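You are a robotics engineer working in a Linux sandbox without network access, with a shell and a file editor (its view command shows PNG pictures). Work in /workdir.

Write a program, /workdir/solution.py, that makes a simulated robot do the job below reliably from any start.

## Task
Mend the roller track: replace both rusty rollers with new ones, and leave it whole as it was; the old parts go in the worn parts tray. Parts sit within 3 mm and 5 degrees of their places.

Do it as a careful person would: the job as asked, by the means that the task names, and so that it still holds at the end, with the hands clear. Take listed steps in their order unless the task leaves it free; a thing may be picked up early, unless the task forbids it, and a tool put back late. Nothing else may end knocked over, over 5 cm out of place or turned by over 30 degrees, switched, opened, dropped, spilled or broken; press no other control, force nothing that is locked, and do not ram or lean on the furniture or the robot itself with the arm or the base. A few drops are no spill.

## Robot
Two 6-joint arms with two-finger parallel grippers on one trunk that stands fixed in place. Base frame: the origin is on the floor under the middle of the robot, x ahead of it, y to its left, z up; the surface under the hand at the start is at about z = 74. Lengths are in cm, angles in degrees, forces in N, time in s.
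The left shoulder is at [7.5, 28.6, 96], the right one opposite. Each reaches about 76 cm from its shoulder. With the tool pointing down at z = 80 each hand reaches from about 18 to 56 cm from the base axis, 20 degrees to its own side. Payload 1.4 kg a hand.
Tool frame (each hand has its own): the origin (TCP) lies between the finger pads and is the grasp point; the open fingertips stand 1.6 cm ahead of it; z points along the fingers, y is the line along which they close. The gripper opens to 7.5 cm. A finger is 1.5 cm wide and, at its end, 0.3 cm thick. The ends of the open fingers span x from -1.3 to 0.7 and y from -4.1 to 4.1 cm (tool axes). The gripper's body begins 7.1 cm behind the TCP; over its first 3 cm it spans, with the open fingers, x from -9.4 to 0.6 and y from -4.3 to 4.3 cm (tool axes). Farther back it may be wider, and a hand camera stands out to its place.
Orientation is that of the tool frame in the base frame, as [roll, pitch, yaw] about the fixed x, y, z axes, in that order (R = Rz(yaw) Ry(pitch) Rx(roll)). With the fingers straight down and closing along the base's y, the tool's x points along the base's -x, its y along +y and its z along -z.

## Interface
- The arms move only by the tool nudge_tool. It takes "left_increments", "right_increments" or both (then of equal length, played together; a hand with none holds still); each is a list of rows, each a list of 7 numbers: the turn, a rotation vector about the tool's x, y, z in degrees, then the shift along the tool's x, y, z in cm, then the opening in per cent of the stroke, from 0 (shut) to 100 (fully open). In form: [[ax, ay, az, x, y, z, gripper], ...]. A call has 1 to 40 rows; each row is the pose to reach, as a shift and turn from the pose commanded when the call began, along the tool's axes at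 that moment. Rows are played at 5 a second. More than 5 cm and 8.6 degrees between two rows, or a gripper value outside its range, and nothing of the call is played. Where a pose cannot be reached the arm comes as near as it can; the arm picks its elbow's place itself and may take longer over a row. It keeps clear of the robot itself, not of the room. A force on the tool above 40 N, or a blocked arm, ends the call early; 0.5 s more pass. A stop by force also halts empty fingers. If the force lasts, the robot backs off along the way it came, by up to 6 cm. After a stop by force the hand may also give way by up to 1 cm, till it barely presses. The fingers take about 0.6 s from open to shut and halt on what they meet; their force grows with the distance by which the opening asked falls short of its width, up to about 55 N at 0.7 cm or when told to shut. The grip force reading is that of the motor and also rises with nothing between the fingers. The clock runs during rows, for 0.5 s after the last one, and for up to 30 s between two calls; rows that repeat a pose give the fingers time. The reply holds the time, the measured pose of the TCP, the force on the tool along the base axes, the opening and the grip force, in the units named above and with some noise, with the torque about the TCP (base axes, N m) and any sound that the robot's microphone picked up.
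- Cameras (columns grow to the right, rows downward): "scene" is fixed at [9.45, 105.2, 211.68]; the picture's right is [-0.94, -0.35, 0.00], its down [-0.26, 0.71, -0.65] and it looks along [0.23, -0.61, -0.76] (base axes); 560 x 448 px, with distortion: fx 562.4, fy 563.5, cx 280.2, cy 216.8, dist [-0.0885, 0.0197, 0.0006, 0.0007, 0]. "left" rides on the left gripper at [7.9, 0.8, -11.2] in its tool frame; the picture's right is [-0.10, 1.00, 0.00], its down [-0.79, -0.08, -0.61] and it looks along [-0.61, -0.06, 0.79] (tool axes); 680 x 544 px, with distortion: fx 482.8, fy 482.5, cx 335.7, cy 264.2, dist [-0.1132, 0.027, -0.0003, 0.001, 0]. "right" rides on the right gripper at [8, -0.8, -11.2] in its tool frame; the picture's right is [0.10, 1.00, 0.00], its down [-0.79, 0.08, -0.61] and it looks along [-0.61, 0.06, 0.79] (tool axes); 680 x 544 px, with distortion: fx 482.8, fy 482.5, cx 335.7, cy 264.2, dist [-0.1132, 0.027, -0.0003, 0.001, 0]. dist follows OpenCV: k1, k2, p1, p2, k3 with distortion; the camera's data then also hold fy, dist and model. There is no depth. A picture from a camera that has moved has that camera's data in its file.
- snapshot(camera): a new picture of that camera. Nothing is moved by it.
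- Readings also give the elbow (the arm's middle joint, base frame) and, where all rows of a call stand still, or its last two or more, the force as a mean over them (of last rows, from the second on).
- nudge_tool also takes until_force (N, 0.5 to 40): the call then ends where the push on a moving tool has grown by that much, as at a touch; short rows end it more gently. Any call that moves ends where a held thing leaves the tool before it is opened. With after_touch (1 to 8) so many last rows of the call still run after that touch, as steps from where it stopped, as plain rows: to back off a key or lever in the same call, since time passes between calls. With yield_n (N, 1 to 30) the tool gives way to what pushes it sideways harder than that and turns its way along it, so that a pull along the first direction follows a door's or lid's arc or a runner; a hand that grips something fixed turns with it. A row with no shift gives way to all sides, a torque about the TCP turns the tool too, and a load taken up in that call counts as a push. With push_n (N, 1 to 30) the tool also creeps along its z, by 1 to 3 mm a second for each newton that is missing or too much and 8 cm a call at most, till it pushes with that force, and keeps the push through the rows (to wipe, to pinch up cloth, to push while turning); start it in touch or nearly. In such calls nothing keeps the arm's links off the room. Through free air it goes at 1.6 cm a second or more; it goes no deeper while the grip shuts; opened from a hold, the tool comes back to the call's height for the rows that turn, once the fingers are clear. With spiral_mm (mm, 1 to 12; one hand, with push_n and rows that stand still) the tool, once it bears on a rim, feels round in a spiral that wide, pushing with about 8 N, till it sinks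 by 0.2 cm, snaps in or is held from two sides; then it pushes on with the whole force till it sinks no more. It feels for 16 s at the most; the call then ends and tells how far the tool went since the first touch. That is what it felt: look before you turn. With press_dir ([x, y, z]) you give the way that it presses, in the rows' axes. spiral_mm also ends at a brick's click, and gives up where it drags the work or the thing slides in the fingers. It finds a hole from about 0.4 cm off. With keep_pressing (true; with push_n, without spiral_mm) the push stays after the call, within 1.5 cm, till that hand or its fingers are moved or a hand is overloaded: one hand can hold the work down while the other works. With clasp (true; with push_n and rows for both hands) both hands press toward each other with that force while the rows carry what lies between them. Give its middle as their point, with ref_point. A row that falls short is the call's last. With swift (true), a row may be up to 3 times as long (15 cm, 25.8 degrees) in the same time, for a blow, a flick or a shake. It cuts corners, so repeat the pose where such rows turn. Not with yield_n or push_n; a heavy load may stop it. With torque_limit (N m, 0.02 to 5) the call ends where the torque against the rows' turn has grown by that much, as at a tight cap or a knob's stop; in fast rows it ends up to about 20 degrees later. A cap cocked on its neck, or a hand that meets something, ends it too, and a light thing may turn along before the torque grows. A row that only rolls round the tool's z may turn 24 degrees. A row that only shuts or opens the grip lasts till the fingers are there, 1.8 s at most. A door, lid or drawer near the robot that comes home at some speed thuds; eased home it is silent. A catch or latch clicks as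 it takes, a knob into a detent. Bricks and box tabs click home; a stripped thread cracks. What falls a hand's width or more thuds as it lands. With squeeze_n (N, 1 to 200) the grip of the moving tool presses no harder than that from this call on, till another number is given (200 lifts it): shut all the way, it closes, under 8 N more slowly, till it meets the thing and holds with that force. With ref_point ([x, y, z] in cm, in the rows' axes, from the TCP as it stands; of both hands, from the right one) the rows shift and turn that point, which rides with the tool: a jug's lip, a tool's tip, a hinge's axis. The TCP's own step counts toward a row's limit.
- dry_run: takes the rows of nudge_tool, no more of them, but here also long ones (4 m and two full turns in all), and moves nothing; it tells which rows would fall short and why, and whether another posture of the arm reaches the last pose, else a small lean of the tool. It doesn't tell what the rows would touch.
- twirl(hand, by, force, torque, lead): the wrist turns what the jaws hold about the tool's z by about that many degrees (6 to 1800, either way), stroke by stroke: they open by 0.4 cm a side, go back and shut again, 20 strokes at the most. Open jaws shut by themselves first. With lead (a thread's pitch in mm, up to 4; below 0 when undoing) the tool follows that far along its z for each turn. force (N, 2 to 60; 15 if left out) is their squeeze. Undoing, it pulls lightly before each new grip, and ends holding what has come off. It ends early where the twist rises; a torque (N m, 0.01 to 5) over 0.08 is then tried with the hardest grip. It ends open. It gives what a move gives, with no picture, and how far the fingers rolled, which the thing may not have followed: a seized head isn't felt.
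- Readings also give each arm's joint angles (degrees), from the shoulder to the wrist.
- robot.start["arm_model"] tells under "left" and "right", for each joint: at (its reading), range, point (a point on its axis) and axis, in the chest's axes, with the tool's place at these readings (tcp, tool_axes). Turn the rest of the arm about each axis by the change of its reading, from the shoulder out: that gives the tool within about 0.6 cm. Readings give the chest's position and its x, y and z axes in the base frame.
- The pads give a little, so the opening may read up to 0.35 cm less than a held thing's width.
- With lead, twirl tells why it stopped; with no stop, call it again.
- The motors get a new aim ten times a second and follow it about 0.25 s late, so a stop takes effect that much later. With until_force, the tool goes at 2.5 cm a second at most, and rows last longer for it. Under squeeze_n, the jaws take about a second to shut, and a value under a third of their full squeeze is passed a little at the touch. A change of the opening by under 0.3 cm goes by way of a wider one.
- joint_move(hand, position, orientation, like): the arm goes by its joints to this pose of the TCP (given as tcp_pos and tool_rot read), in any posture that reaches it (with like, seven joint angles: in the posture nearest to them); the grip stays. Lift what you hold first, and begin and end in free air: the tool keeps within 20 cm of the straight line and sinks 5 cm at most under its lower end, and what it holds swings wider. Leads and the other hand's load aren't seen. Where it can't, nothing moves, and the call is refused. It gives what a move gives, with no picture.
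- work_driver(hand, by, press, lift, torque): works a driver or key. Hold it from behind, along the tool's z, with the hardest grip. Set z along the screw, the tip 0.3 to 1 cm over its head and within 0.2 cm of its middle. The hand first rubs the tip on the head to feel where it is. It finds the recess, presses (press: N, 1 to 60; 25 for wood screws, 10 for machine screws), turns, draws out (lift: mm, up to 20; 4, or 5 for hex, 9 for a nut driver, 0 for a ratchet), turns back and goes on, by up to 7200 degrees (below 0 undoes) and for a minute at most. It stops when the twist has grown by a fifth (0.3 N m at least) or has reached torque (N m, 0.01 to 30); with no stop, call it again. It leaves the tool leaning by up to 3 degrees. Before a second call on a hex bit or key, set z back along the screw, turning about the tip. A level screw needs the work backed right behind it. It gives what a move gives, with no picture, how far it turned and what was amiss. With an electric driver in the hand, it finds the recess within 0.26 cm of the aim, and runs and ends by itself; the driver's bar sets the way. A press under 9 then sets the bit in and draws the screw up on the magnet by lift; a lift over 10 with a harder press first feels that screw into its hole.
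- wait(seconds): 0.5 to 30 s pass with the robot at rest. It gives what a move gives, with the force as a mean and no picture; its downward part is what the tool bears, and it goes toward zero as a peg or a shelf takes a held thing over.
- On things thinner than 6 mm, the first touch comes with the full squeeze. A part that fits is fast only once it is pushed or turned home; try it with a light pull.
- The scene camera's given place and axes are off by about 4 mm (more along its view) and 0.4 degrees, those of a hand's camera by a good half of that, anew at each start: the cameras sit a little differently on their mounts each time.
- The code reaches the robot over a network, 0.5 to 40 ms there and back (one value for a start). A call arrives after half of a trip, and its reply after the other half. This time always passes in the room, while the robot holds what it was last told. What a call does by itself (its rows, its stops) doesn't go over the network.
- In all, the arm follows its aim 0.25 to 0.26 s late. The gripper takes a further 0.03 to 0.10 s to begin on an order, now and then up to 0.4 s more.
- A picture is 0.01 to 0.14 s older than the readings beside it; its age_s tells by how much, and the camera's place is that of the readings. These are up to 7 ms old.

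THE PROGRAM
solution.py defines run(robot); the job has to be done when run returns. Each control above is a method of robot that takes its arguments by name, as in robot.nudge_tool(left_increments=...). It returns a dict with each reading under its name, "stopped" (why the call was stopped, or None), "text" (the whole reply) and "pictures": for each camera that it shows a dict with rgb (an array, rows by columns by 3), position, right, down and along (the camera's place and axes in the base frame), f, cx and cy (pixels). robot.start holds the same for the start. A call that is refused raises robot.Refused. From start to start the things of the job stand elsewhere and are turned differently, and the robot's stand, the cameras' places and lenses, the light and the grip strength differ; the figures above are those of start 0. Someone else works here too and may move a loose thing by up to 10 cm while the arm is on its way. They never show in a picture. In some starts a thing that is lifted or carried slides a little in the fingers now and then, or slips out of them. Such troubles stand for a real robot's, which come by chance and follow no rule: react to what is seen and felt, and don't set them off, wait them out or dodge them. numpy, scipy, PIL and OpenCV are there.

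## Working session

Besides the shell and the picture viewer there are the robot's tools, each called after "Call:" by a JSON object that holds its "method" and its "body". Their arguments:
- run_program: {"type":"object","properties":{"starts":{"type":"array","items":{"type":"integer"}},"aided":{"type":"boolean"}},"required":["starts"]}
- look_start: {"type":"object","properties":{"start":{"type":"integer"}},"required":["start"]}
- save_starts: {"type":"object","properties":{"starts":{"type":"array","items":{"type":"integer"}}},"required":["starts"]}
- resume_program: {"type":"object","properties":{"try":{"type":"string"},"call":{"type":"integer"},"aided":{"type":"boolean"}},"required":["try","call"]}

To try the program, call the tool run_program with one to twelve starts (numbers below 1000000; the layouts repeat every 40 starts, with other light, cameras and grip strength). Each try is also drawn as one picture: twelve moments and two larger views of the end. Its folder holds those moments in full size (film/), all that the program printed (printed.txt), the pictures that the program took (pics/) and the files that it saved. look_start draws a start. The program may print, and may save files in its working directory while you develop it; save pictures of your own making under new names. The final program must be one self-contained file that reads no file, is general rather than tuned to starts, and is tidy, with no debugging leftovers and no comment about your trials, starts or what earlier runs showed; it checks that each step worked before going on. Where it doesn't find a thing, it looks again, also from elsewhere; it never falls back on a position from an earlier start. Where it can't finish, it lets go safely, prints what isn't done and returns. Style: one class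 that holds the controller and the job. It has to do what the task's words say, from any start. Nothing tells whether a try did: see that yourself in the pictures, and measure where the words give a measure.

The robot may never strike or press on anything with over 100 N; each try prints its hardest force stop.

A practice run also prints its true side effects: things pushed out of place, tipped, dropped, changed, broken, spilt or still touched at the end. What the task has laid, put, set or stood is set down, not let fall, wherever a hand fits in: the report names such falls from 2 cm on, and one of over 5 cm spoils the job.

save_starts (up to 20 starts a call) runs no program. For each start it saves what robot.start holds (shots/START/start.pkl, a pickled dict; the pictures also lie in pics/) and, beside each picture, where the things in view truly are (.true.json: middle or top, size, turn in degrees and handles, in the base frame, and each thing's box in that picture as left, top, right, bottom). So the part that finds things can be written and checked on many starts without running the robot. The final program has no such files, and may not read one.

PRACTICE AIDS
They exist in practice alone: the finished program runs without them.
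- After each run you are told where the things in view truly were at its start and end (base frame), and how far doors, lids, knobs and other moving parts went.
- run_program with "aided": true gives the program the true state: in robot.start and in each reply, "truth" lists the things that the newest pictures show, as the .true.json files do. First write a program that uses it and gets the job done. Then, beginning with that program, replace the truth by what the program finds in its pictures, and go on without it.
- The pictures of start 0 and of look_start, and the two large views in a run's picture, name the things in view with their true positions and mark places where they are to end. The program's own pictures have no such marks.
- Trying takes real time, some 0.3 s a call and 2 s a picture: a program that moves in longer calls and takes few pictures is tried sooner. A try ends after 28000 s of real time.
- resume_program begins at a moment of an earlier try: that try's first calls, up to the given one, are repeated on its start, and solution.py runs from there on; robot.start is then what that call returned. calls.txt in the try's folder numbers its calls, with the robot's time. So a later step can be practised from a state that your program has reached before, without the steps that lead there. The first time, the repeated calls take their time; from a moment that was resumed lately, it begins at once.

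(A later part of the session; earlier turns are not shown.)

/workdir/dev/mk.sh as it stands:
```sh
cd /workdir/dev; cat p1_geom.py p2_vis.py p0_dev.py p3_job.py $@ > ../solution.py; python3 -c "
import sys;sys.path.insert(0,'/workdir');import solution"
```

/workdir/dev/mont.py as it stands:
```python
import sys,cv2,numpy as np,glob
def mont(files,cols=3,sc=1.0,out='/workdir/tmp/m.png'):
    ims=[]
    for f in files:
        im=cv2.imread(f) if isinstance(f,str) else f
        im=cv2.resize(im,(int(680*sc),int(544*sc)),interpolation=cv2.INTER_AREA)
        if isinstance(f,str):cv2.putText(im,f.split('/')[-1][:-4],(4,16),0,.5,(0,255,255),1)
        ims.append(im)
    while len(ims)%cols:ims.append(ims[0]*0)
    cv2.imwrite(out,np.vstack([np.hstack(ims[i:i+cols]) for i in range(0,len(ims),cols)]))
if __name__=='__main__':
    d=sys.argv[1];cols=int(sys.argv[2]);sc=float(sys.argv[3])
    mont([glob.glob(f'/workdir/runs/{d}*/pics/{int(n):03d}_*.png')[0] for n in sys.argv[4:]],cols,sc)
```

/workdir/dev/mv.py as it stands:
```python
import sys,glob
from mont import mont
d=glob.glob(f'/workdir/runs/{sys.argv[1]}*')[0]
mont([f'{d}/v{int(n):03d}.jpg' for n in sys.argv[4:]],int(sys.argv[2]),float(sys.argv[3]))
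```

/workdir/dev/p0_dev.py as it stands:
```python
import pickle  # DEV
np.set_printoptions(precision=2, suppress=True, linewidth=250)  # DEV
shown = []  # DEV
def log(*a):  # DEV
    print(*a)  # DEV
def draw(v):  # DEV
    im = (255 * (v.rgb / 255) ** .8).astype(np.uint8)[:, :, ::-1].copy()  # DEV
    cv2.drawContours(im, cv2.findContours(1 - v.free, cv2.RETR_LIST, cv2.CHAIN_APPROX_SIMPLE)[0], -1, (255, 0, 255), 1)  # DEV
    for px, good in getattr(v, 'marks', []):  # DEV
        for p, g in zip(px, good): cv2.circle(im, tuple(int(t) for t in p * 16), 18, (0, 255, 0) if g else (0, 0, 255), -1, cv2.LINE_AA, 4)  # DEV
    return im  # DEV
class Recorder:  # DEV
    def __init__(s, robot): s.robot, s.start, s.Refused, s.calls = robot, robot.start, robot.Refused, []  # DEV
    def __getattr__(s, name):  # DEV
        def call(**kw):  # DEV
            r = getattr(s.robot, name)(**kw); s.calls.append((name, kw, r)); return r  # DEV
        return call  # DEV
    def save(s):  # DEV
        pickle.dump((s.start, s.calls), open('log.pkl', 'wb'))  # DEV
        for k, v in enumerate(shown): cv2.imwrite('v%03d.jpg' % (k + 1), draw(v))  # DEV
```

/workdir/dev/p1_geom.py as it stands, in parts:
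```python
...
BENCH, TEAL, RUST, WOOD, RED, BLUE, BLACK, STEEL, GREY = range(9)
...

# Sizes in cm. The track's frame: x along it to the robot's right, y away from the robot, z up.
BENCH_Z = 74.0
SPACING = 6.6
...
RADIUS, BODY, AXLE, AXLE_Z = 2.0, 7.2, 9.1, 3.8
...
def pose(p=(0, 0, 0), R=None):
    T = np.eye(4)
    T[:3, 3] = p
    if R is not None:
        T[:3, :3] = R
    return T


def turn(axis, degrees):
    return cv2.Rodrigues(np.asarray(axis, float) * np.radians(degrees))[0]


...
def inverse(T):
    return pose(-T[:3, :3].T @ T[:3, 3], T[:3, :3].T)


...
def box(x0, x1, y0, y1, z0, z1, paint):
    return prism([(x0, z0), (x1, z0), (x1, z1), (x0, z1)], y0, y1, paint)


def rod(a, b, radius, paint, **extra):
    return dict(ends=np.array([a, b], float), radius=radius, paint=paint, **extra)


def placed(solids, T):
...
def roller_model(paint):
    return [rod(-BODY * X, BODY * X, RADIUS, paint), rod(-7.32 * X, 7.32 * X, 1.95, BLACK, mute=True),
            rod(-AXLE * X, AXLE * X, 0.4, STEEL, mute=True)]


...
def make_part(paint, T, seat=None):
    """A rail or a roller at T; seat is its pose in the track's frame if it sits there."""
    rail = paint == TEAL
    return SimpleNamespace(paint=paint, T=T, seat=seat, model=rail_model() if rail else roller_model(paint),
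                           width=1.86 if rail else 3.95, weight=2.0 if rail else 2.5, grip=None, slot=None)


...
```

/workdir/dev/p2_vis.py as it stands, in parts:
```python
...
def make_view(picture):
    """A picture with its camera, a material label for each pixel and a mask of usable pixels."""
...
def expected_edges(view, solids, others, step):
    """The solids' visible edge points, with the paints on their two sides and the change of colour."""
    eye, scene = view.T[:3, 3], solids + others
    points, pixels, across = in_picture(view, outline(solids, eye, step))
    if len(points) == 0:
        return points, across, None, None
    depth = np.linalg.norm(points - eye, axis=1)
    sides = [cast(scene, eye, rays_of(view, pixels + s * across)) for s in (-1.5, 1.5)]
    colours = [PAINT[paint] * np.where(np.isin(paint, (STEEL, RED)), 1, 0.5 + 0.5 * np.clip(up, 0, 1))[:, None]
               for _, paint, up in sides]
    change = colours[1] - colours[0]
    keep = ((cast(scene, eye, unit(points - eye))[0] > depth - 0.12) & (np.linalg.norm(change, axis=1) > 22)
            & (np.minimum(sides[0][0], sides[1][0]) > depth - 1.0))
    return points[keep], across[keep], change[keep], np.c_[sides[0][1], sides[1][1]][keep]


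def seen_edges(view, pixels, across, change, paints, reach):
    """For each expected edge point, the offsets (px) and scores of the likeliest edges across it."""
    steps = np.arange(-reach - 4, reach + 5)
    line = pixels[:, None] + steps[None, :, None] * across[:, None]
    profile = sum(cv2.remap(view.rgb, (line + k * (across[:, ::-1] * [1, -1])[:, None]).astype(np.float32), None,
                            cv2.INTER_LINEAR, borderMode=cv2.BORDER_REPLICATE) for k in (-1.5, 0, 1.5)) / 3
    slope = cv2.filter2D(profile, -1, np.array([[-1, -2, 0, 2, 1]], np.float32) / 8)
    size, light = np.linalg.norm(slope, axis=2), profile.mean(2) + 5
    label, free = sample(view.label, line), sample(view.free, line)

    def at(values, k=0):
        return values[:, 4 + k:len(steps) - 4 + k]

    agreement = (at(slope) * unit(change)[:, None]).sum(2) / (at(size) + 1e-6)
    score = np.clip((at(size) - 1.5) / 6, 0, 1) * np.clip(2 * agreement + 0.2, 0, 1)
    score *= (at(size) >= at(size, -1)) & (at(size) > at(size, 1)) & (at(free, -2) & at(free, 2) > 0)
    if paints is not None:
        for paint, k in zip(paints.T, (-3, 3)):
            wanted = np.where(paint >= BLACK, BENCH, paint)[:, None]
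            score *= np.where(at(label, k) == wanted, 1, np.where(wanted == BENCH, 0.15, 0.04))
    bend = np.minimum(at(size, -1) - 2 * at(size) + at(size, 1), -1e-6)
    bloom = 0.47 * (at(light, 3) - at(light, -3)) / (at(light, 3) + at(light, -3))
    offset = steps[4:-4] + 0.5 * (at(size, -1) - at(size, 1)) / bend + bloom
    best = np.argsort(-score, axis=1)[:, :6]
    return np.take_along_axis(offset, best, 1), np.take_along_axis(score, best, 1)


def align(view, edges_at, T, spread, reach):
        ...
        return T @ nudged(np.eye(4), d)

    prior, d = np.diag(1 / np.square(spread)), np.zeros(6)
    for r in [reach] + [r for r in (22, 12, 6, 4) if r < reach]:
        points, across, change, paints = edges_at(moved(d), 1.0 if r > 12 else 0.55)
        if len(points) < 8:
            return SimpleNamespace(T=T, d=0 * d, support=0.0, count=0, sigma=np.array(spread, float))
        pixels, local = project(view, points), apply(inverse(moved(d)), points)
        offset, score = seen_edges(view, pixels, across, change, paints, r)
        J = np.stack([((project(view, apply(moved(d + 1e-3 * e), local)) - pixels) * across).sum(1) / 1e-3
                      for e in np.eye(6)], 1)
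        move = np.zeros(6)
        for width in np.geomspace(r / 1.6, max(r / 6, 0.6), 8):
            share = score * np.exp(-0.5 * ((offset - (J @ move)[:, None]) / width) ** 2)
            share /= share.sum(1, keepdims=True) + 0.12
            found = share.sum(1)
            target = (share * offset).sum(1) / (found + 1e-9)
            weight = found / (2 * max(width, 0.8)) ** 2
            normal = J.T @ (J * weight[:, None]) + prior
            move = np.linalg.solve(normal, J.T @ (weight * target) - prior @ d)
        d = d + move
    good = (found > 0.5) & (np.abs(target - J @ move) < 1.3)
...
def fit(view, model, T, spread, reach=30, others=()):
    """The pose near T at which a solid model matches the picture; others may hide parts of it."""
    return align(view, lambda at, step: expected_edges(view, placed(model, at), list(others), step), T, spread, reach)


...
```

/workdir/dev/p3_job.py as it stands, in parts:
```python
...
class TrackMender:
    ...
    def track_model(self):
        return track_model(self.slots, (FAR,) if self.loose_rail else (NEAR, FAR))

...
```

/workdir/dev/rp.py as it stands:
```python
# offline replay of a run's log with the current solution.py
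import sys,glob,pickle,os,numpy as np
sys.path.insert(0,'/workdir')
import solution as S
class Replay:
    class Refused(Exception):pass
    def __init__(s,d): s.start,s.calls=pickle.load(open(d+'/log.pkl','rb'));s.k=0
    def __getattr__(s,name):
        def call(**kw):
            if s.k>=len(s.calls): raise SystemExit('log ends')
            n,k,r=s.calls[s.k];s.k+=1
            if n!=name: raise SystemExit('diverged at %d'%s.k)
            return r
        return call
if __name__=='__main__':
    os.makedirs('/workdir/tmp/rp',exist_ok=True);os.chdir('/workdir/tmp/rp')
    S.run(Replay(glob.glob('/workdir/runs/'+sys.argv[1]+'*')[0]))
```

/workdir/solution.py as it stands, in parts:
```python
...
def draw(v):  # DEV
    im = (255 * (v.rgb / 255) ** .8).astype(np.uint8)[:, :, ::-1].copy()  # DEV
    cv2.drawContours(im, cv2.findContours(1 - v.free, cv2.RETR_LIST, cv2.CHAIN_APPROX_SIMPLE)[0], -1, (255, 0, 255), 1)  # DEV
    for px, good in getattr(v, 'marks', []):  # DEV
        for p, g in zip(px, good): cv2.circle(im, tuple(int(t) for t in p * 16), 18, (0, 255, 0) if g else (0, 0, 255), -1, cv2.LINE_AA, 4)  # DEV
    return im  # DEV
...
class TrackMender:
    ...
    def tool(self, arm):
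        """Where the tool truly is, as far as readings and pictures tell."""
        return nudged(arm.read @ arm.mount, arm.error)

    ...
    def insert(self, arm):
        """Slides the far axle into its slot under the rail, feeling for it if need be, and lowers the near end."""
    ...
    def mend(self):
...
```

View /workdir/tmp/m.png

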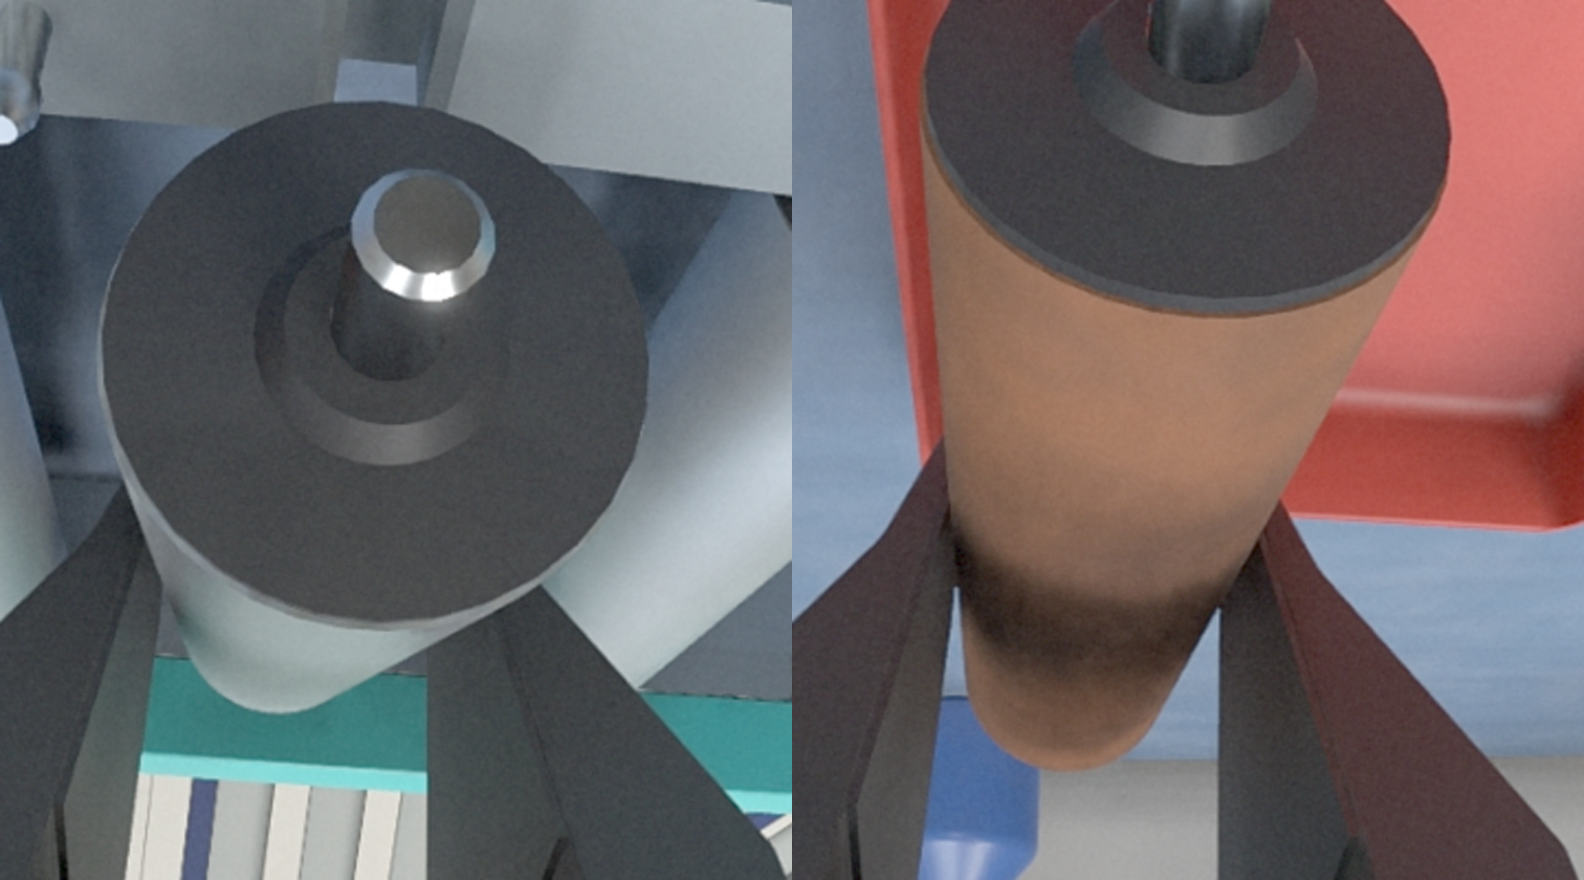

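```bash
cd /workdir/dev; cat > dump.py <<'E'
# dump the inputs of the fits in a run (with the solution that made it)
import sys,glob,pickle,os,copy,io,contextlib,numpy as np
sys.path.insert(0,'/workdir')
import solution as S
from rp import Replay
M=S.TrackMender
cases=[]
def lite(v):
    return dict(rgb=v.rgb.astype(np.uint8),T=v.T.copy(),K=v.K,dist=v.dist,free=v.free.copy(),clear=v.clear.copy())
def state(s,arm=None):
    d=dict(track=s.track,slots=copy.copy(s.slots),loose=s.loose_rail is not None,tray=s.tray,n=len(S.shown))
    if arm: d.update(tool=s.tool(arm),arm=arm.name,load=copy.deepcopy(arm.load),levelled=arm.levelled,error=arm.error.copy())
    return d
o1,o2,o3=M.see_load,M.fit_part,M.fit_track
def see_load(s,arm,view):
    cases.append(dict(kind='load',view=lite(view),**state(s,arm)));return o1(s,arm,view)
def fit_part(s,view,part,doubt,reach):
    cases.append(dict(kind='part',view=lite(view),part=copy.deepcopy(part),doubt=doubt,reach=reach,**state(s)));return o2(s,view,part,doubt,reach)
def fit_track(s,arm,view,model,T,doubt,reach):
    cases.append(dict(kind='track',view=lite(view),T=T,doubt=doubt,reach=reach,model=model,**state(s,arm)));return o3(s,arm,view,model,T,doubt,reach)
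M.see_load,M.fit_part,M.fit_track=see_load,fit_part,fit_track
os.makedirs('/workdir/tmp/rp',exist_ok=True);os.chdir('/workdir/tmp/rp')
try:
    with contextlib.redirect_stdout(io.StringIO()): M(Replay(glob.glob('/workdir/runs/'+sys.argv[1]+'*')[0])).mend()
except BaseException as e: print('end',repr(e))
pickle.dump(cases,open('/workdir/tmp/cases_'+sys.argv[1]+'.pkl','wb'))
print(len(cases),[(c['kind'][0],c['n']) for c in cases][:200])
E
(python3 dump.py 007_start0 > /tmp/a.txt 2>&1 &  python3 dump.py 007_start1 > /tmp/b.txt 2>&1; wait; python3 dump.py 007_start2 > /tmp/c.txt 2>&1); cut -c1-300 /tmp/a.txt /tmp/b.txt /tmp/c.txt; df -h /workdir | tail -1; free -g | head -2
```

```text
end Trouble('the right arm stopped: stopped in row 9 (right hand): the held thing left the tool; the commanded pose is now the measured one')
214 [('t', 1), ('p', 2), ('t', 3), ('t', 4), ('l', 5), ('t', 6), ('t', 7), ('l', 8), ('p', 9), ('t', 10), ('t', 11), ('l', 12), ('p', 13), ('p', 13), ('p', 14), ('p', 14), ('p', 14), ('p', 14), ('p', 14), ('p', 14), ('p', 14), ('t', 15), ('t', 16), ('t', 16), ('p', 17), ('p', 17), ('p', 17), ('p', 1
end Trouble('the left hand cannot reach there')
69 [('t', 1), ('t', 2), ('t', 4), ('t', 5), ('l', 6), ('t', 7), ('t', 8), ('l', 9), ('p', 10), ('t', 11), ('t', 12), ('l', 13), ('p', 14), ('p', 14), ('p', 15), ('p', 15), ('p', 15), ('p', 15), ('p', 15), ('p', 15), ('p', 15), ('p', 16), ('p', 16), ('p', 16), ('p', 16), ('t', 17), ('t', 17), ('p', 1
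78 [('t', 1), ('t', 2), ('t', 4), ('t', 5), ('l', 6), ('t', 7), ('t', 8), ('l', 9), ('p', 10), ('t', 11), ('t', 12), ('l', 13), ('p', 14), ('p', 14), ('p', 15), ('p', 15), ('p', 15), ('p', 15), ('p', 15), ('p', 15), ('p', 15), ('t', 19), ('t', 20), ('t', 22), ('t', 26), ('p', 34), ('p', 34), ('p', 3
/dev/vda        252G  2.9G   79G   4% /
               total        used        free      shared  buff/cache   available
Mem:               3           0           2           0           1           3
```

```bash
cd /workdir/dev; grep -v "^  move" ../runs/007_start2*/printed.txt | cut -c1-170 | sed -n 28,110p
```

```text
  tray 14 [-1.69  0.14  0.18 -1.01 -1.13  1.29] sup 0.98 86 [0.15 0.02 0.06 0.53 0.53 0.19]
  part 14 [ 40.56 -37.5   77.07] [-0.42 -0.11  0.37 -0.   -0.8   1.4 ] sup 0.48 48
  part 14 [ 39.15 -44.24  77.06] [-0.89  0.05  0.36 -0.   -1.31  1.15] sup 0.47 41
lane -5.0 []
search the tray [ 39.85 -40.25] [ 39.89 -40.45  74.18]
  part 15 [34.21 26.16 76.04] [-0.71 -0.1  -0.66 -0.    2.78  3.55] sup 0.86 72
  part 15 [67.34 14.46 75.83] [-0.27 -1.01 -0.87  0.    6.33 -4.44] sup 0.43 16
  part 15 [ 82.  -24.5  76.7] [0. 0. 0. 0. 0. 0.] sup 0.00 0
  part 15 [80.13 12.26 78.09] [ 0.24  1.34  1.39 -0.    5.17 -4.16] sup 0.52 15
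  part 15 [ 78.48 -23.97  77.44] [ 0.38  0.29  0.74 -0.   -0.83  0.14] sup 0.53 20
  part 15 [81.63 12.11 76.6 ] [-0.14 -0.95 -0.1   0.    0.57  2.1 ] sup 0.36 12
  part 15 [64.27 12.05 77.66] [ -0.05   0.77   0.96   0.     4.08 -11.82] sup 0.73 33
search a roller [40. 28.] [34.21 26.16 76.04]
option 3 left 12.0
search the track [33.72 -6.18] None
search the track (28, -11) None
search the track (42, -11) None
  track 19 [-1.5  -0.62 -0.77 -0.09 -0.15 -1.03] sup 0.12 63
search the track (28, 11) None
  track 20 [ 1.85 -0.84 -0.19  0.49  0.86 -0.85] sup 0.84 504
search the track (42, 11) [33.72 -6.18 74.  ]
search the track [33.72 -6.18] None
  track 22 [ 0.16  1.15 -0.15 -0.27  0.27  0.91] sup 0.72 162
search the track (56, -11) [33.72 -6.18 74.  ]
search the track [33.72 -6.18] None
search the track (28, -33) None
search the track (42, -33) None
  track 26 [ 0.92 -1.7  -2.58  1.33 -3.17  1.63] sup 0.42 173
search the track (56, 11) [38.82 -4.4  74.  ]
search the track [38.82 -4.4 ] None
search the track (28, 33) None
search the track (42, 33) None
search the track (56, 33) None
search the track (28, 55) None
search the track (42, 55) None
search the track (56, 55) None
Trouble: the track was not found
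  part 34 [80.73 -3.81 75.69] [-0.3   0.14 -1.01  0.    0.06  1.01] sup 0.33 15
  part 34 [34.94  4.34 76.19] [-0.54  0.36 -0.51  0.    0.83 -2.34] sup 0.59 19
  part 34 [32.43 25.53 79.17] [-0.46 -0.96  2.47 -0.   -0.13 -3.12] sup 1.00 96
  part 34 [61.16  3.9  78.23] [ 0.07 -1.16  1.53 -0.    1.66  0.94] sup 0.29 10
  part 34 [25.42 22.94 79.56] [-0.58 -1.47  2.86 -0.    7.82  0.45] sup 0.54 31
  part 34 [62.22 -0.35 76.52] [ 0.15 -0.42 -0.18  0.    0.82  0.42] sup 0.27 9
search a roller [34.21 26.16] [32.43 25.53 79.17]
option 3 left 12.0
PICK left 7 [32.43 25.53 79.17] 110.87850276141621 [0.  0.  0.3] -29.999999999999996
Trouble: the left hand cannot reach there
  part 35 [62.34  8.32 78.27] [-1.04 -0.65  1.57  0.    0.99  0.49] sup 0.61 30
  part 35 [ 31.86 -15.07  76.4 ] [-0.08 -0.58 -0.3   0.   -2.71 -5.46] sup 0.53 18
  part 35 [ 35.9  -30.78  75.56] [-0.07 -0.29 -1.14 -0.    4.2   2.15] sup 0.97 31
  part 35 [27.01 22.44 74.65] [ 0.06 -0.01 -2.05 -0.    5.25 -2.71] sup 0.64 56
  part 35 [32.75 25.72 78.86] [-1.62 -0.65  2.16 -0.    5.67 -1.94] sup 0.83 79
  part 35 [32.98  2.63 77.61] [-0.56  1.11  0.91 -0.    2.43 -0.81] sup 0.96 44
  part 35 [60.45  2.03 78.48] [-0.33 -0.56  1.78  0.    2.93 -2.21] sup 0.53 34
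  part 35 [65.5  11.29 77.2 ] [-1.18 -0.56  0.5  -0.   10.16  7.27] sup 0.50 16
search a roller [34.21 26.16] [32.75 25.72 78.86]
option 3 left 12.0
PICK left 7 [32.75 25.72 78.86] 112.05156974818432 [0.  0.  0.3] -29.999999999999996
  part 36 [33.48 26.08 78.74] [ 0.05 -0.82 -0.13 -0.    1.14 -1.29] sup 0.64 36
  part 37 [33.81 26.26 78.76] [ 0.05 -0.37  0.02  0.    2.15  0.83] sup 0.53 32
  track 38 [-1.2  -0.23 -0.2  -2.44  1.89 -1.18] sup 0.22 60
  track 38 [-1.28 -0.29 -0.11 -2.34  2.01 -1.1 ] sup 0.23 63
  track 38 [-0.53 -0.08 -0.76 -0.89  1.6   1.27] sup 0.21 60
  track 38 [-2.63 -0.69 -0.17 -0.34 -3.44 -0.02] sup 0.32 73
  track 38 [-1.56 -0.26 -0.89 -1.09  2.18  1.16] sup 0.13 34
  track 38 [-0.76 -0.63  0.36 -2.19  0.84 -0.84] sup 0.20 52
Trouble: the track is not where it was
search the track [38.82 -4.4 ] None
  track 40 [ 2.02  0.85 -1.77 -0.94  1.3  -2.88] sup 0.58 120
search the track (42, -11) [41.08  8.15 74.  ]
  track 41 [ 2.58 -1.02  0.47 -3.35  2.54 -4.51] sup 0.34 159
  track 41 [ 1.66  1.75  0.43  0.91 -1.32 -7.7 ] sup 0.11 56
search the track [41.08  8.15] None
search the track (28, -11) None
  track 43 [ 3.12  2.17 -0.21  0.3   2.23 -2.98] sup 0.26 149
  track 43 [-0.21  0.27 -0.   -0.06  0.83 -3.35] sup 0.11 56
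search the track (42, 11) None
  track 44 [-0.01 -0.68  0.33  0.12  2.78  0.92] sup 0.42 122
search the track (56, -11) [ 34.68 -15.34  74.  ]
search the track [ 34.68 -15.34] None
search the track (28, 11) None
  track 47 [ 1.08 -0.92 -0.41  0.58 -1.56 -2.3 ] sup 0.53 153
search the track (56, 11) [ 40.46 -13.68  74.  ]
```

```bash
cd /workdir/dev; python3 mv.py 007_start2 3 0.75 15 16 17 19 20 21 22 26 34
```

```text
(no output)
```

View /workdir/tmp/m.png

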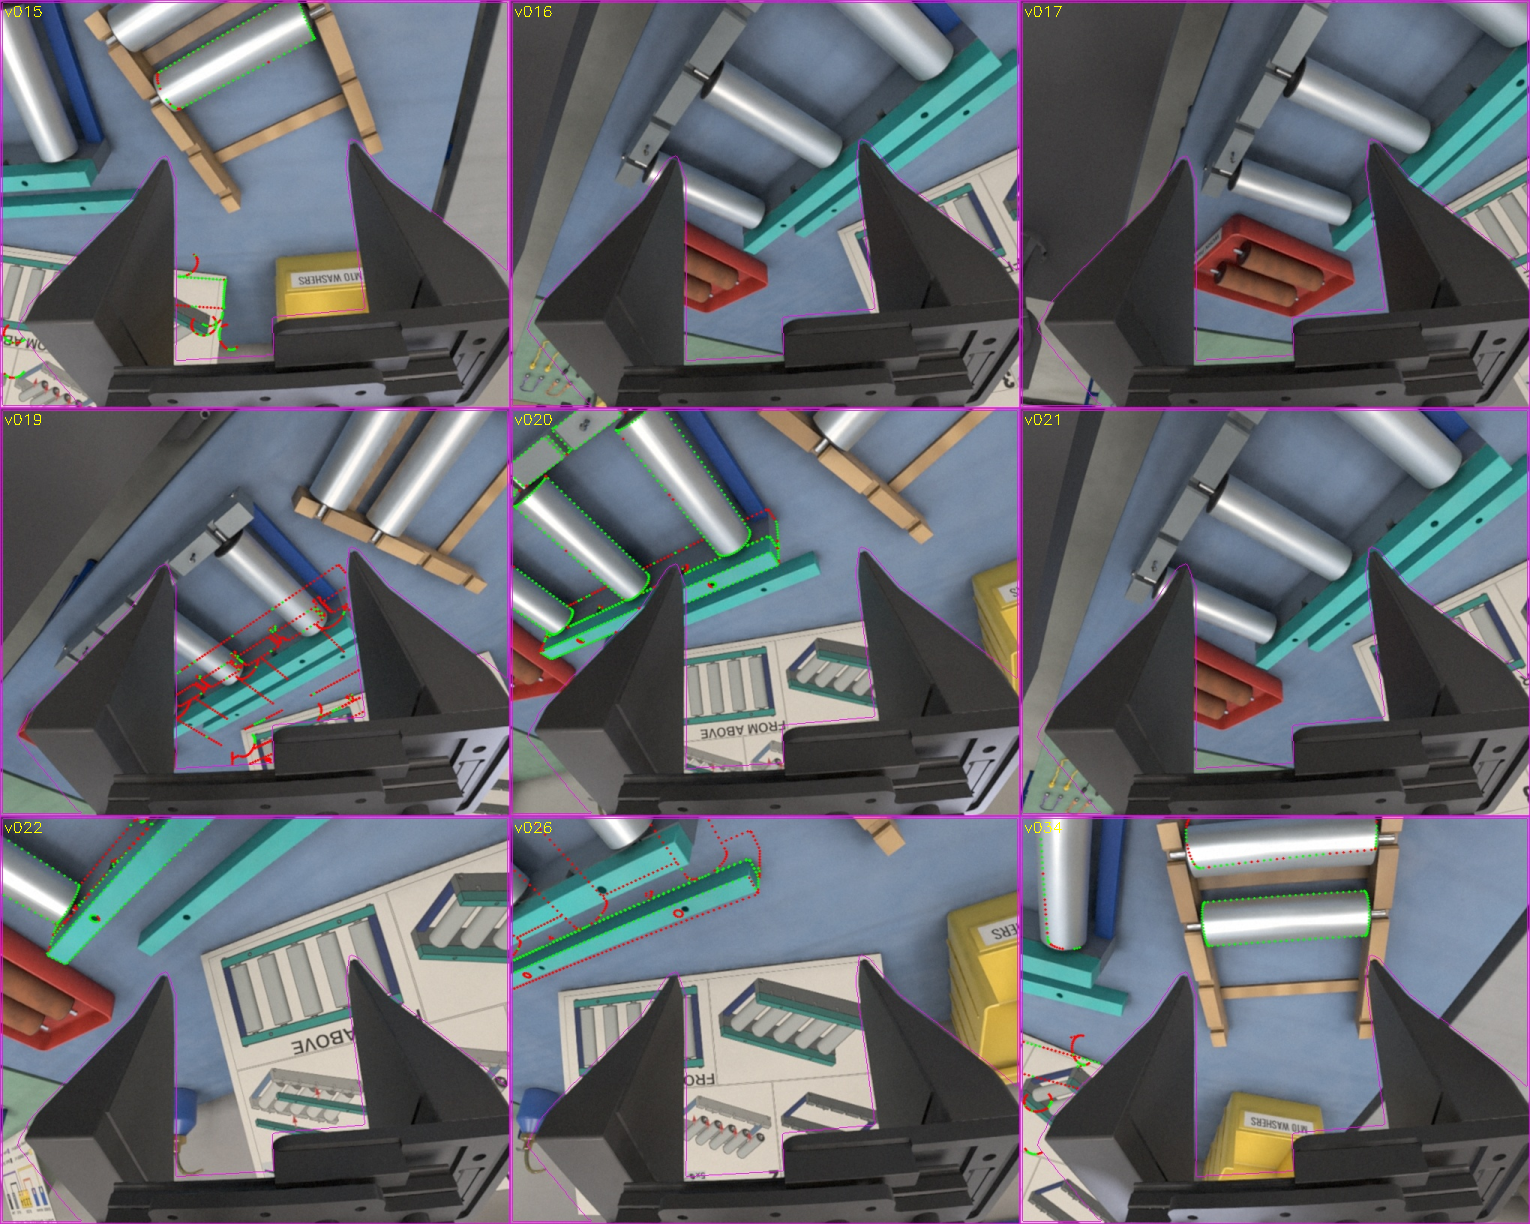

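```bash
cd /workdir/dev; cp p1_geom.py p1_old.py; cp p2_vis.py p2_old.py; cp p3_job.py p3_old.py; cp ../solution.py /workdir/tmp/sol_old.py
python3 - <<'E'
import re
s=open('p1_geom.py').read()
s=s.replace("""    return [rod(-BODY * X, BODY * X, RADIUS, paint), rod(-7.32 * X, 7.32 * X, 1.95, BLACK, mute=True),
            rod(-AXLE * X, AXLE * X, 0.4, STEEL, mute=True)]""",
"""    caps = [rod(s * BODY * X, s * 7.32 * X, 1.96, BLACK) for s in (-1, 1)]
    return [rod(-BODY * X, BODY * X, RADIUS, paint), *caps, rod(-7.7 * X, 7.7 * X, 0.85, BLACK, mute=True),
            rod(-AXLE * X, AXLE * X, 0.4, STEEL, mute=True)]""")
open('p1_geom.py','w').write(s)
s=open('p2_vis.py').read()
s=s.replace("""    score = np.clip((at(size) - 1.5) / 6, 0, 1) * np.clip(2 * agreement + 0.2, 0, 1)
""","""    shiny = np.zeros(len(pixels)) if paints is None else (paints == STEEL).any(1) & np.isin(paints, (STEEL, BENCH)).all(1)
    score = np.clip((at(size) - 1.5) / 6, 0, 1) * np.clip(2 * agreement + 0.2, 0.6 * shiny[:, None], 1)
""")
s=s.replace("""        for paint, k in zip(paints.T, (-3, 3)):
            wanted = np.where(paint >= BLACK, BENCH, paint)[:, None]
            score *= np.where(at(label, k) == wanted, 1, np.where(wanted == BENCH, 0.15, 0.04))
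""","""        score *= LIKENESS[paints[:, :1], at(label, -3)] * LIKENESS[paints[:, 1:], at(label, 3)]
        score *= np.where((at(label, -3) == at(label, 3)) & (at(label, 3) != BENCH) & (paints[:, :1] != paints[:, 1:]), 0.2, 1)
""")
open('p2_vis.py','w').write(s)
s=open('p1_geom.py').read()
s=s.replace("""
# Sizes in cm.""","""
# How well each material (row) goes with the label that a pixel gets by its colour (column).
LIKENESS = np.array([[1, 0.5, 0.3, 0.6, 0.5, 0.5], [0.04, 1, 0, 0, 0, 0], [0.1, 0, 1, 0.3, 0.3, 0],
                     [0.04, 0, 0.1, 1, 0, 0], [0.04, 0, 0.2, 0, 1, 0], [0.04, 0, 0, 0, 0, 1],
                     [1, 0.15, 0.3, 0.3, 0.3, 0.15], [1, 0.15, 0.1, 0.3, 0.1, 0.1], [1, 0.15, 0.1, 0.15, 0.1, 0.1]])

# Sizes in cm.""")
open('p1_geom.py','w').write(s)
E
sh mk.sh
cat > tc.py <<'E'
import sys,pickle,numpy as np,cv2,importlib.util,time
from types import SimpleNamespace
def mod(p):
    sp=importlib.util.spec_from_file_location('m',p);m=importlib.util.module_from_spec(sp);sp.loader.exec_module(m);return m
def mkview(S,v):
    T=v['T'];w=S.make_view(dict(rgb=v['rgb'],f=v['K'][0,0],fy=v['K'][1,1],cx=v['K'][0,2],cy=v['K'][1,2],dist=v['dist'],position=T[:3,3],right=T[:3,0],down=T[:3,1],along=T[:3,2]))
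    w.free=v['free'].copy();w.clear=v['clear'].copy();return w
def cases(n): return pickle.load(open(f'/workdir/tmp/cases_{n}.pkl','rb'))
def scene(S,c):
    o=S.placed(S.track_model(c['slots'],(1,) if c['loose'] else (-1,1)),c['track'])
    return o
E
cat > tc1.py <<'E'
from tc import *
from mont import mont
S=mod('/workdir/solution.py');ims=[]
for run,ns in (('007_start0',(5,8,12,20,21,22,23,40,60)),('007_start1',(6,9,13)),('007_start2',(9,13))):
  for c in cases(run):
    if c['kind']!='load' or c['n'] not in ns: continue
    v=mkview(S,c['view']);p=c['load'];model=S.make_part(p.paint,np.eye(4)).model
    T=c['tool']@S.inverse(p.grip)
    others=scene(S,c)
    if p.paint==S.RUST: others=others+S.placed([S.box(-12,12,-8.5,8.5,0,.4,S.RED)],c['tray'])
    f=S.fit(v,model,T,[.5,.1,.4,1 if p.paint==1 else .01,3,.5],32,others)
    print(run,c['n'],p.paint,f.d,'%.2f'%f.support,f.count,f.sigma)
    ims.append(S.draw(v)[0:400,160:560])
ims+= [ims[0]*0]*(-len(ims)%4)
cv2.imwrite('/workdir/tmp/m.png',np.vstack([np.hstack(ims[i:i+4]) for i in range(0,len(ims),4)]))
E
python3 tc1.py
```

```text
007_start0 5 1 [ 0.1  -0.01  0.01  0.01 -0.23  0.13] 0.50 33 [0.07 0.02 0.06 0.98 0.27 0.08]
007_start0 8 2 [-0.01 -0.02 -0.03  0.   -0.02 -0.05] 0.55 52 [0.02 0.02 0.02 0.01 0.1  0.13]
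007_start0 12 2 [-0.07 -0.01 -0.41  0.    3.27  0.05] 0.45 42 [0.03 0.01 0.02 0.01 0.12 0.11]
007_start0 20 7 [-0.25 -0.01 -0.2  -0.   -0.71  0.02] 0.93 55 [0.02 0.05 0.08 0.01 0.65 0.38]
007_start0 21 7 [-0.28 -0.02 -0.29 -0.   -1.32  0.09] 0.88 51 [0.02 0.05 0.09 0.01 0.67 0.39]
007_start0 22 7 [-0.28 -0.02 -0.3  -0.   -1.99  0.08] 0.87 47 [0.02 0.05 0.09 0.01 0.73 0.39]
007_start0 23 7 [-0.25 -0.01 -0.19 -0.   -1.2   0.02] 0.89 49 [0.02 0.05 0.09 0.01 0.68 0.39]
007_start0 40 7 [-0.27 -0.01 -0.37 -0.   -2.17  0.04] 0.84 48 [0.02 0.05 0.09 0.01 0.71 0.39]
007_start0 60 7 [ 0.74  0.04  0.05 -0.   -1.08  0.14] 0.16 9 [0.03 0.05 0.15 0.01 1.17 0.41]
007_start1 6 1 [-0.09 -0.01 -0.1   0.05  0.16 -0.03] 0.42 30 [0.07 0.02 0.06 0.98 0.28 0.08]
007_start1 9 2 [-0.01 -0.03 -0.02 -0.    0.12 -0.2 ] 0.61 57 [0.02 0.01 0.01 0.01 0.09 0.12]
007_start1 13 2 [ 0.   -0.02 -0.04 -0.    0.08 -0.03] 0.58 54 [0.02 0.01 0.01 0.01 0.1  0.12]
007_start2 9 2 [ 0.02 -0.02  0.03 -0.    0.36 -0.06] 0.66 62 [0.02 0.01 0.01 0.01 0.09 0.12]
007_start2 13 2 [ 0.05 -0.02 -0.02  0.    0.18  0.23] 0.60 56 [0.02 0.01 0.01 0.01 0.09 0.11]
```

View /workdir/tmp/m.png

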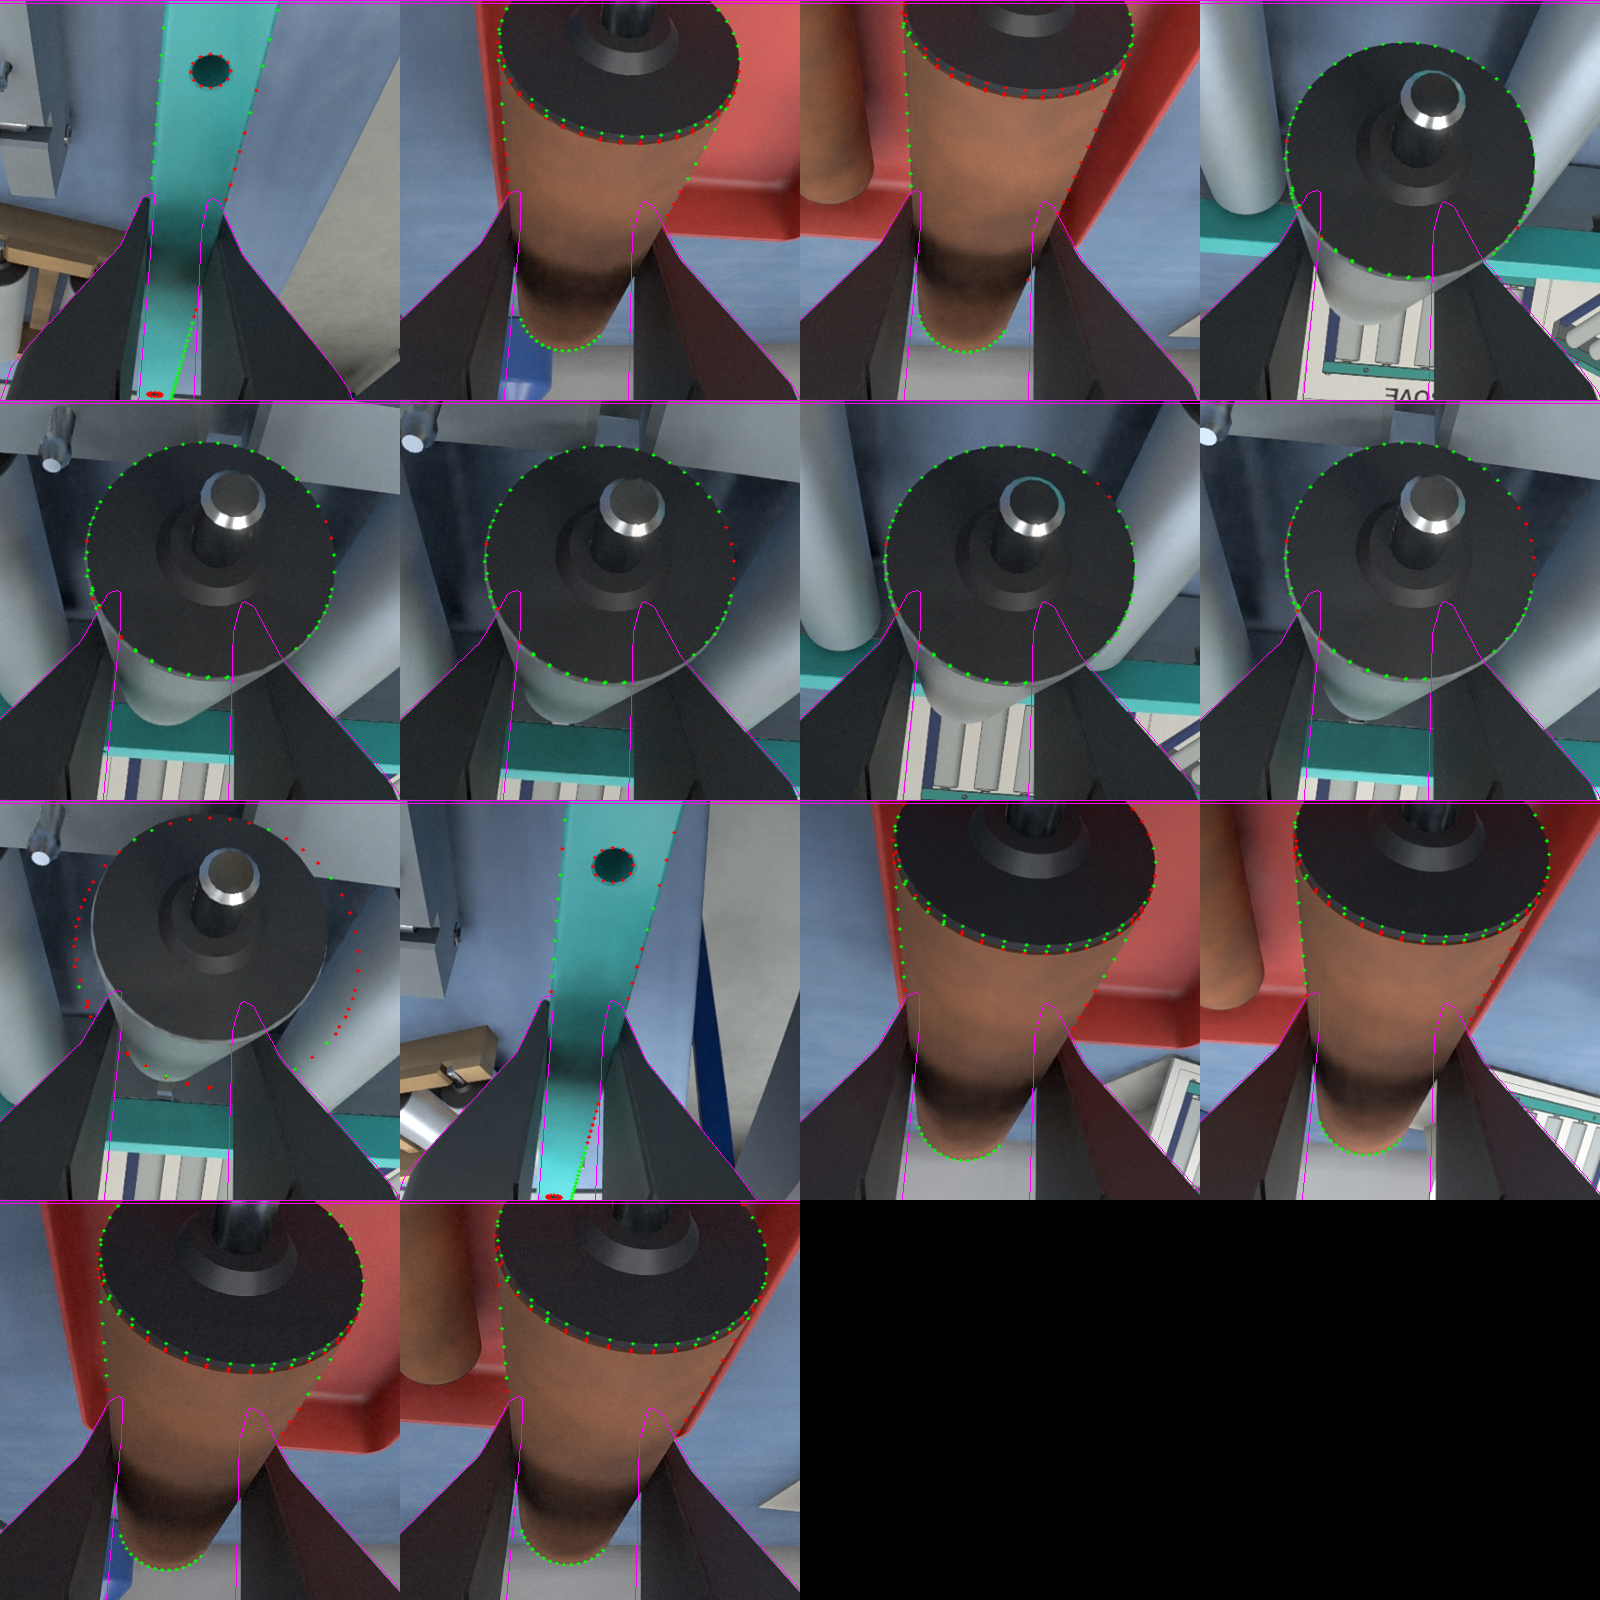

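```bash
cd /workdir/dev; python3 - <<'E'
s=open('p2_vis.py').read()
s=s.replace("(at(label, 3) != BENCH) & (paints[:, :1] != paints[:, 1:]), 0.2, 1)","(at(label, 3) != BENCH) & (paints == BENCH).any(1)[:, None], 0.2, 1)")
s=s.replace("np.isin(paint, (STEEL, RED))","np.isin(paint, (STEEL, RED, RUST))")
s=s.replace("""                      for e in np.eye(6)], 1)
        move = np.zeros(6)
""","""                      for e in np.eye(6)], 1)
        coarse = np.maximum(1, 14 / np.linalg.norm(points - view.T[:3, 3], axis=1))[:, None]
        offset, J, move = offset / coarse, J / coarse, np.zeros(6)
""")
s=s.replace("offset, score = seen_edges(view, pixels, across, change, paints, r)","offset, score = seen_edges(view, pixels, across, change, paints, r + 2)")
open('p2_vis.py','w').write(s)
s=open('p1_geom.py').read()
s=s.replace("[1, 0.15, 0.3, 0.3, 0.3, 0.15], [1, 0.15, 0.1, 0.3","[1, 0.6, 0.3, 0.3, 0.3, 0.15], [1, 0.15, 0.1, 0.3")
open('p1_geom.py','w').write(s)
E
sh mk.sh; cat > tc2.py <<'E'
from tc import *
S=mod('/workdir/solution.py');X=S.X
L=[]
for run,ns in (('007_start0',(8,12,20,21,22,23)),('007_start1',(9,13)),('007_start2',(9,13))):
  for c in cases(run):
    if c['kind']=='load' and c['n'] in ns: L.append((c,mkview(S,c['view'])))
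def model(paint,rc,lc,body,R=2.0):
    return [S.rod(-body*X,body*X,R,paint)]+[S.rod(s*body*X,s*lc*X,rc,S.BLACK) for s in (-1,1)]+[S.rod(-7.7*X,7.7*X,.85,S.BLACK,mute=True),S.rod(-9.1*X,9.1*X,.4,S.STEEL,mute=True)]
for par in ((1.96,7.32,7.2),(1.94,7.32,7.2),(1.92,7.32,7.2),(1.9,7.32,7.2),(1.94,7.3,7.2),(1.94,7.35,7.2),(1.92,7.3,7.2),(1.92,7.35,7.2),(1.9,7.35,7.2),(1.9,7.3,7.2),(1.96,7.35,7.2)):
    out=[]
    for c,v in L:
        p=c['load'];T=c['tool']@S.inverse(p.grip)
        fs=[S.fit(v,model(p.paint,*par),T@S.pose(R=S.turn(S.Y,a)),[.5,.1,.4,.01,3,.5],32,scene(S,c)) for a in (0,7,-7)]
        f=max(fs,key=lambda f:f.count);g=S.inverse(f.T)@c['tool']
        out.append('%.2f/%d(%.2f %.2f %.1f)'%(f.support,f.count,g[0,3],g[2,3],-np.degrees(np.arcsin(g[2,0]))))
    print(par,*out)
E
python3 tc2.py
```

```text
(1.96, 7.32, 7.2) 0.64/51(-0.02 0.38 30.1) 0.60/48(-0.03 0.73 26.7) 0.91/53(0.43 0.03 42.3) 0.91/53(0.45 0.08 42.7) 0.91/52(0.43 -0.06 42.3) 0.89/50(0.42 0.01 42.9) 0.61/48(-0.07 0.19 30.0) 0.65/50(0.04 0.43 30.2) 0.62/50(0.11 0.07 29.6) 0.60/47(-0.14 0.23 29.8)
(1.94, 7.32, 7.2) 0.65/53(-0.06 0.36 30.3) 0.61/49(-0.08 0.69 26.9) 0.95/59(0.37 0.03 42.6) 0.92/56(0.36 -0.07 41.8) 0.90/53(0.34 -0.13 41.9) 0.91/53(0.36 0.01 43.1) 0.60/49(-0.11 0.16 30.2) 0.64/51(0.00 0.41 30.3) 0.63/52(0.06 0.04 29.8) 0.60/48(-0.19 0.20 29.9)
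(1.92, 7.32, 7.2) 0.65/54(-0.12 0.32 30.5) 0.54/42(-0.17 0.63 27.2) 0.94/64(0.32 0.06 43.0) 0.88/58(0.30 -0.07 42.0) 0.90/57(0.32 0.04 43.5) 0.92/58(0.31 0.02 43.4) 0.55/44(-0.18 0.12 30.4) 0.59/47(-0.05 0.37 30.5) 0.66/53(0.01 0.01 30.0) 0.57/46(-0.25 0.17 30.1)
(1.9, 7.32, 7.2) 0.63/53(-0.18 0.28 30.7) 0.54/43(-0.21 0.59 27.4) 0.85/61(0.25 -0.02 42.6) 0.83/60(0.27 0.04 43.1) 0.85/62(0.24 -0.11 42.5) 0.88/59(0.24 -0.04 43.1) 0.57/46(-0.22 0.10 30.6) 0.59/48(-0.11 0.34 30.7) 0.63/51(-0.03 -0.01 30.1) 0.60/49(-0.29 0.14 30.3)
(1.94, 7.3, 7.2) 0.58/49(-0.08 0.36 30.2) 0.47/38(-0.12 0.68 26.9) 0.96/70(0.35 0.02 42.6) 0.90/64(0.35 0.02 42.5) 0.90/62(0.32 -0.12 42.0) 0.94/65(0.33 -0.09 42.3) 0.55/45(-0.12 0.17 30.2) 0.56/45(-0.01 0.41 30.3) 0.63/53(0.05 0.05 29.7) 0.59/48(-0.21 0.20 29.9)
(1.94, 7.35, 7.2) 0.69/55(-0.04 0.36 30.3) 0.64/51(-0.06 0.70 26.9) 0.98/57(0.40 0.01 42.4) 0.95/53(0.41 0.04 42.6) 0.89/49(0.37 -0.14 41.8) 0.93/50(0.39 -0.01 43.0) 0.62/49(-0.08 0.17 30.2) 0.68/52(0.03 0.41 30.3) 0.70/57(0.10 0.05 29.7) 0.69/54(-0.16 0.21 29.9)
(1.92, 7.3, 7.2) 0.57/48(-0.14 0.32 30.4) 0.49/39(-0.19 0.62 27.3) 0.96/76(0.29 0.00 42.6) 0.90/73(0.28 -0.07 42.0) 0.91/70(0.30 0.01 43.3) 0.92/68(0.28 -0.04 42.9) 0.46/38(-0.19 0.12 30.5) 0.48/39(-0.07 0.37 30.5) 0.58/47(-0.01 0.01 29.9) 0.57/46(-0.26 0.17 30.1)
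(1.92, 7.35, 7.2) 0.66/54(-0.09 0.33 30.5) 0.61/47(-0.14 0.64 27.2) 0.94/58(0.35 0.05 42.9) 0.90/53(0.32 -0.10 41.7) 0.90/52(0.35 0.03 43.4) 0.93/53(0.34 0.03 43.5) 0.61/48(-0.14 0.14 30.4) 0.61/49(-0.02 0.38 30.5) 0.66/53(0.04 0.02 30.0) 0.61/48(-0.21 0.18 30.1)
(1.9, 7.35, 7.2) 0.65/54(-0.14 0.30 30.7) 0.61/47(-0.11 0.65 27.2) 0.88/59(0.28 0.02 42.9) 0.90/57(0.26 -0.09 42.0) 0.88/58(0.30 0.05 43.8) 0.85/58(0.30 0.27 46.0) 0.64/51(-0.18 0.11 30.6) 0.62/50(-0.08 0.35 30.7) 0.69/55(-0.00 -0.01 30.1) 0.62/50(-0.25 0.15 30.3)
(1.9, 7.3, 7.2) 0.56/48(-0.20 0.28 30.7) 0.48/38(-0.24 0.58 27.5) 0.86/67(0.22 -0.08 42.2) 0.75/61(0.20 -0.15 41.7) 0.81/62(0.24 -0.02 43.3) 0.79/61(0.18 -0.26 41.4) 0.40/33(-0.25 0.09 30.7) 0.50/41(-0.12 0.34 30.7) 0.57/47(-0.06 -0.02 30.1) 0.56/46(-0.31 0.13 30.3)
(1.96, 7.35, 7.2) 0.65/50(0.01 0.39 30.1) 0.69/56(0.00 0.74 26.6) 0.98/54(0.46 0.02 42.3) 0.94/51(0.47 0.05 42.5) 0.91/48(0.45 -0.11 41.8) 0.89/48(0.45 -0.01 42.8) 0.62/48(-0.04 0.20 30.0) 0.67/50(0.07 0.44 30.1) 0.73/58(0.14 0.08 29.6) 0.70/53(-0.12 0.23 29.8)
```

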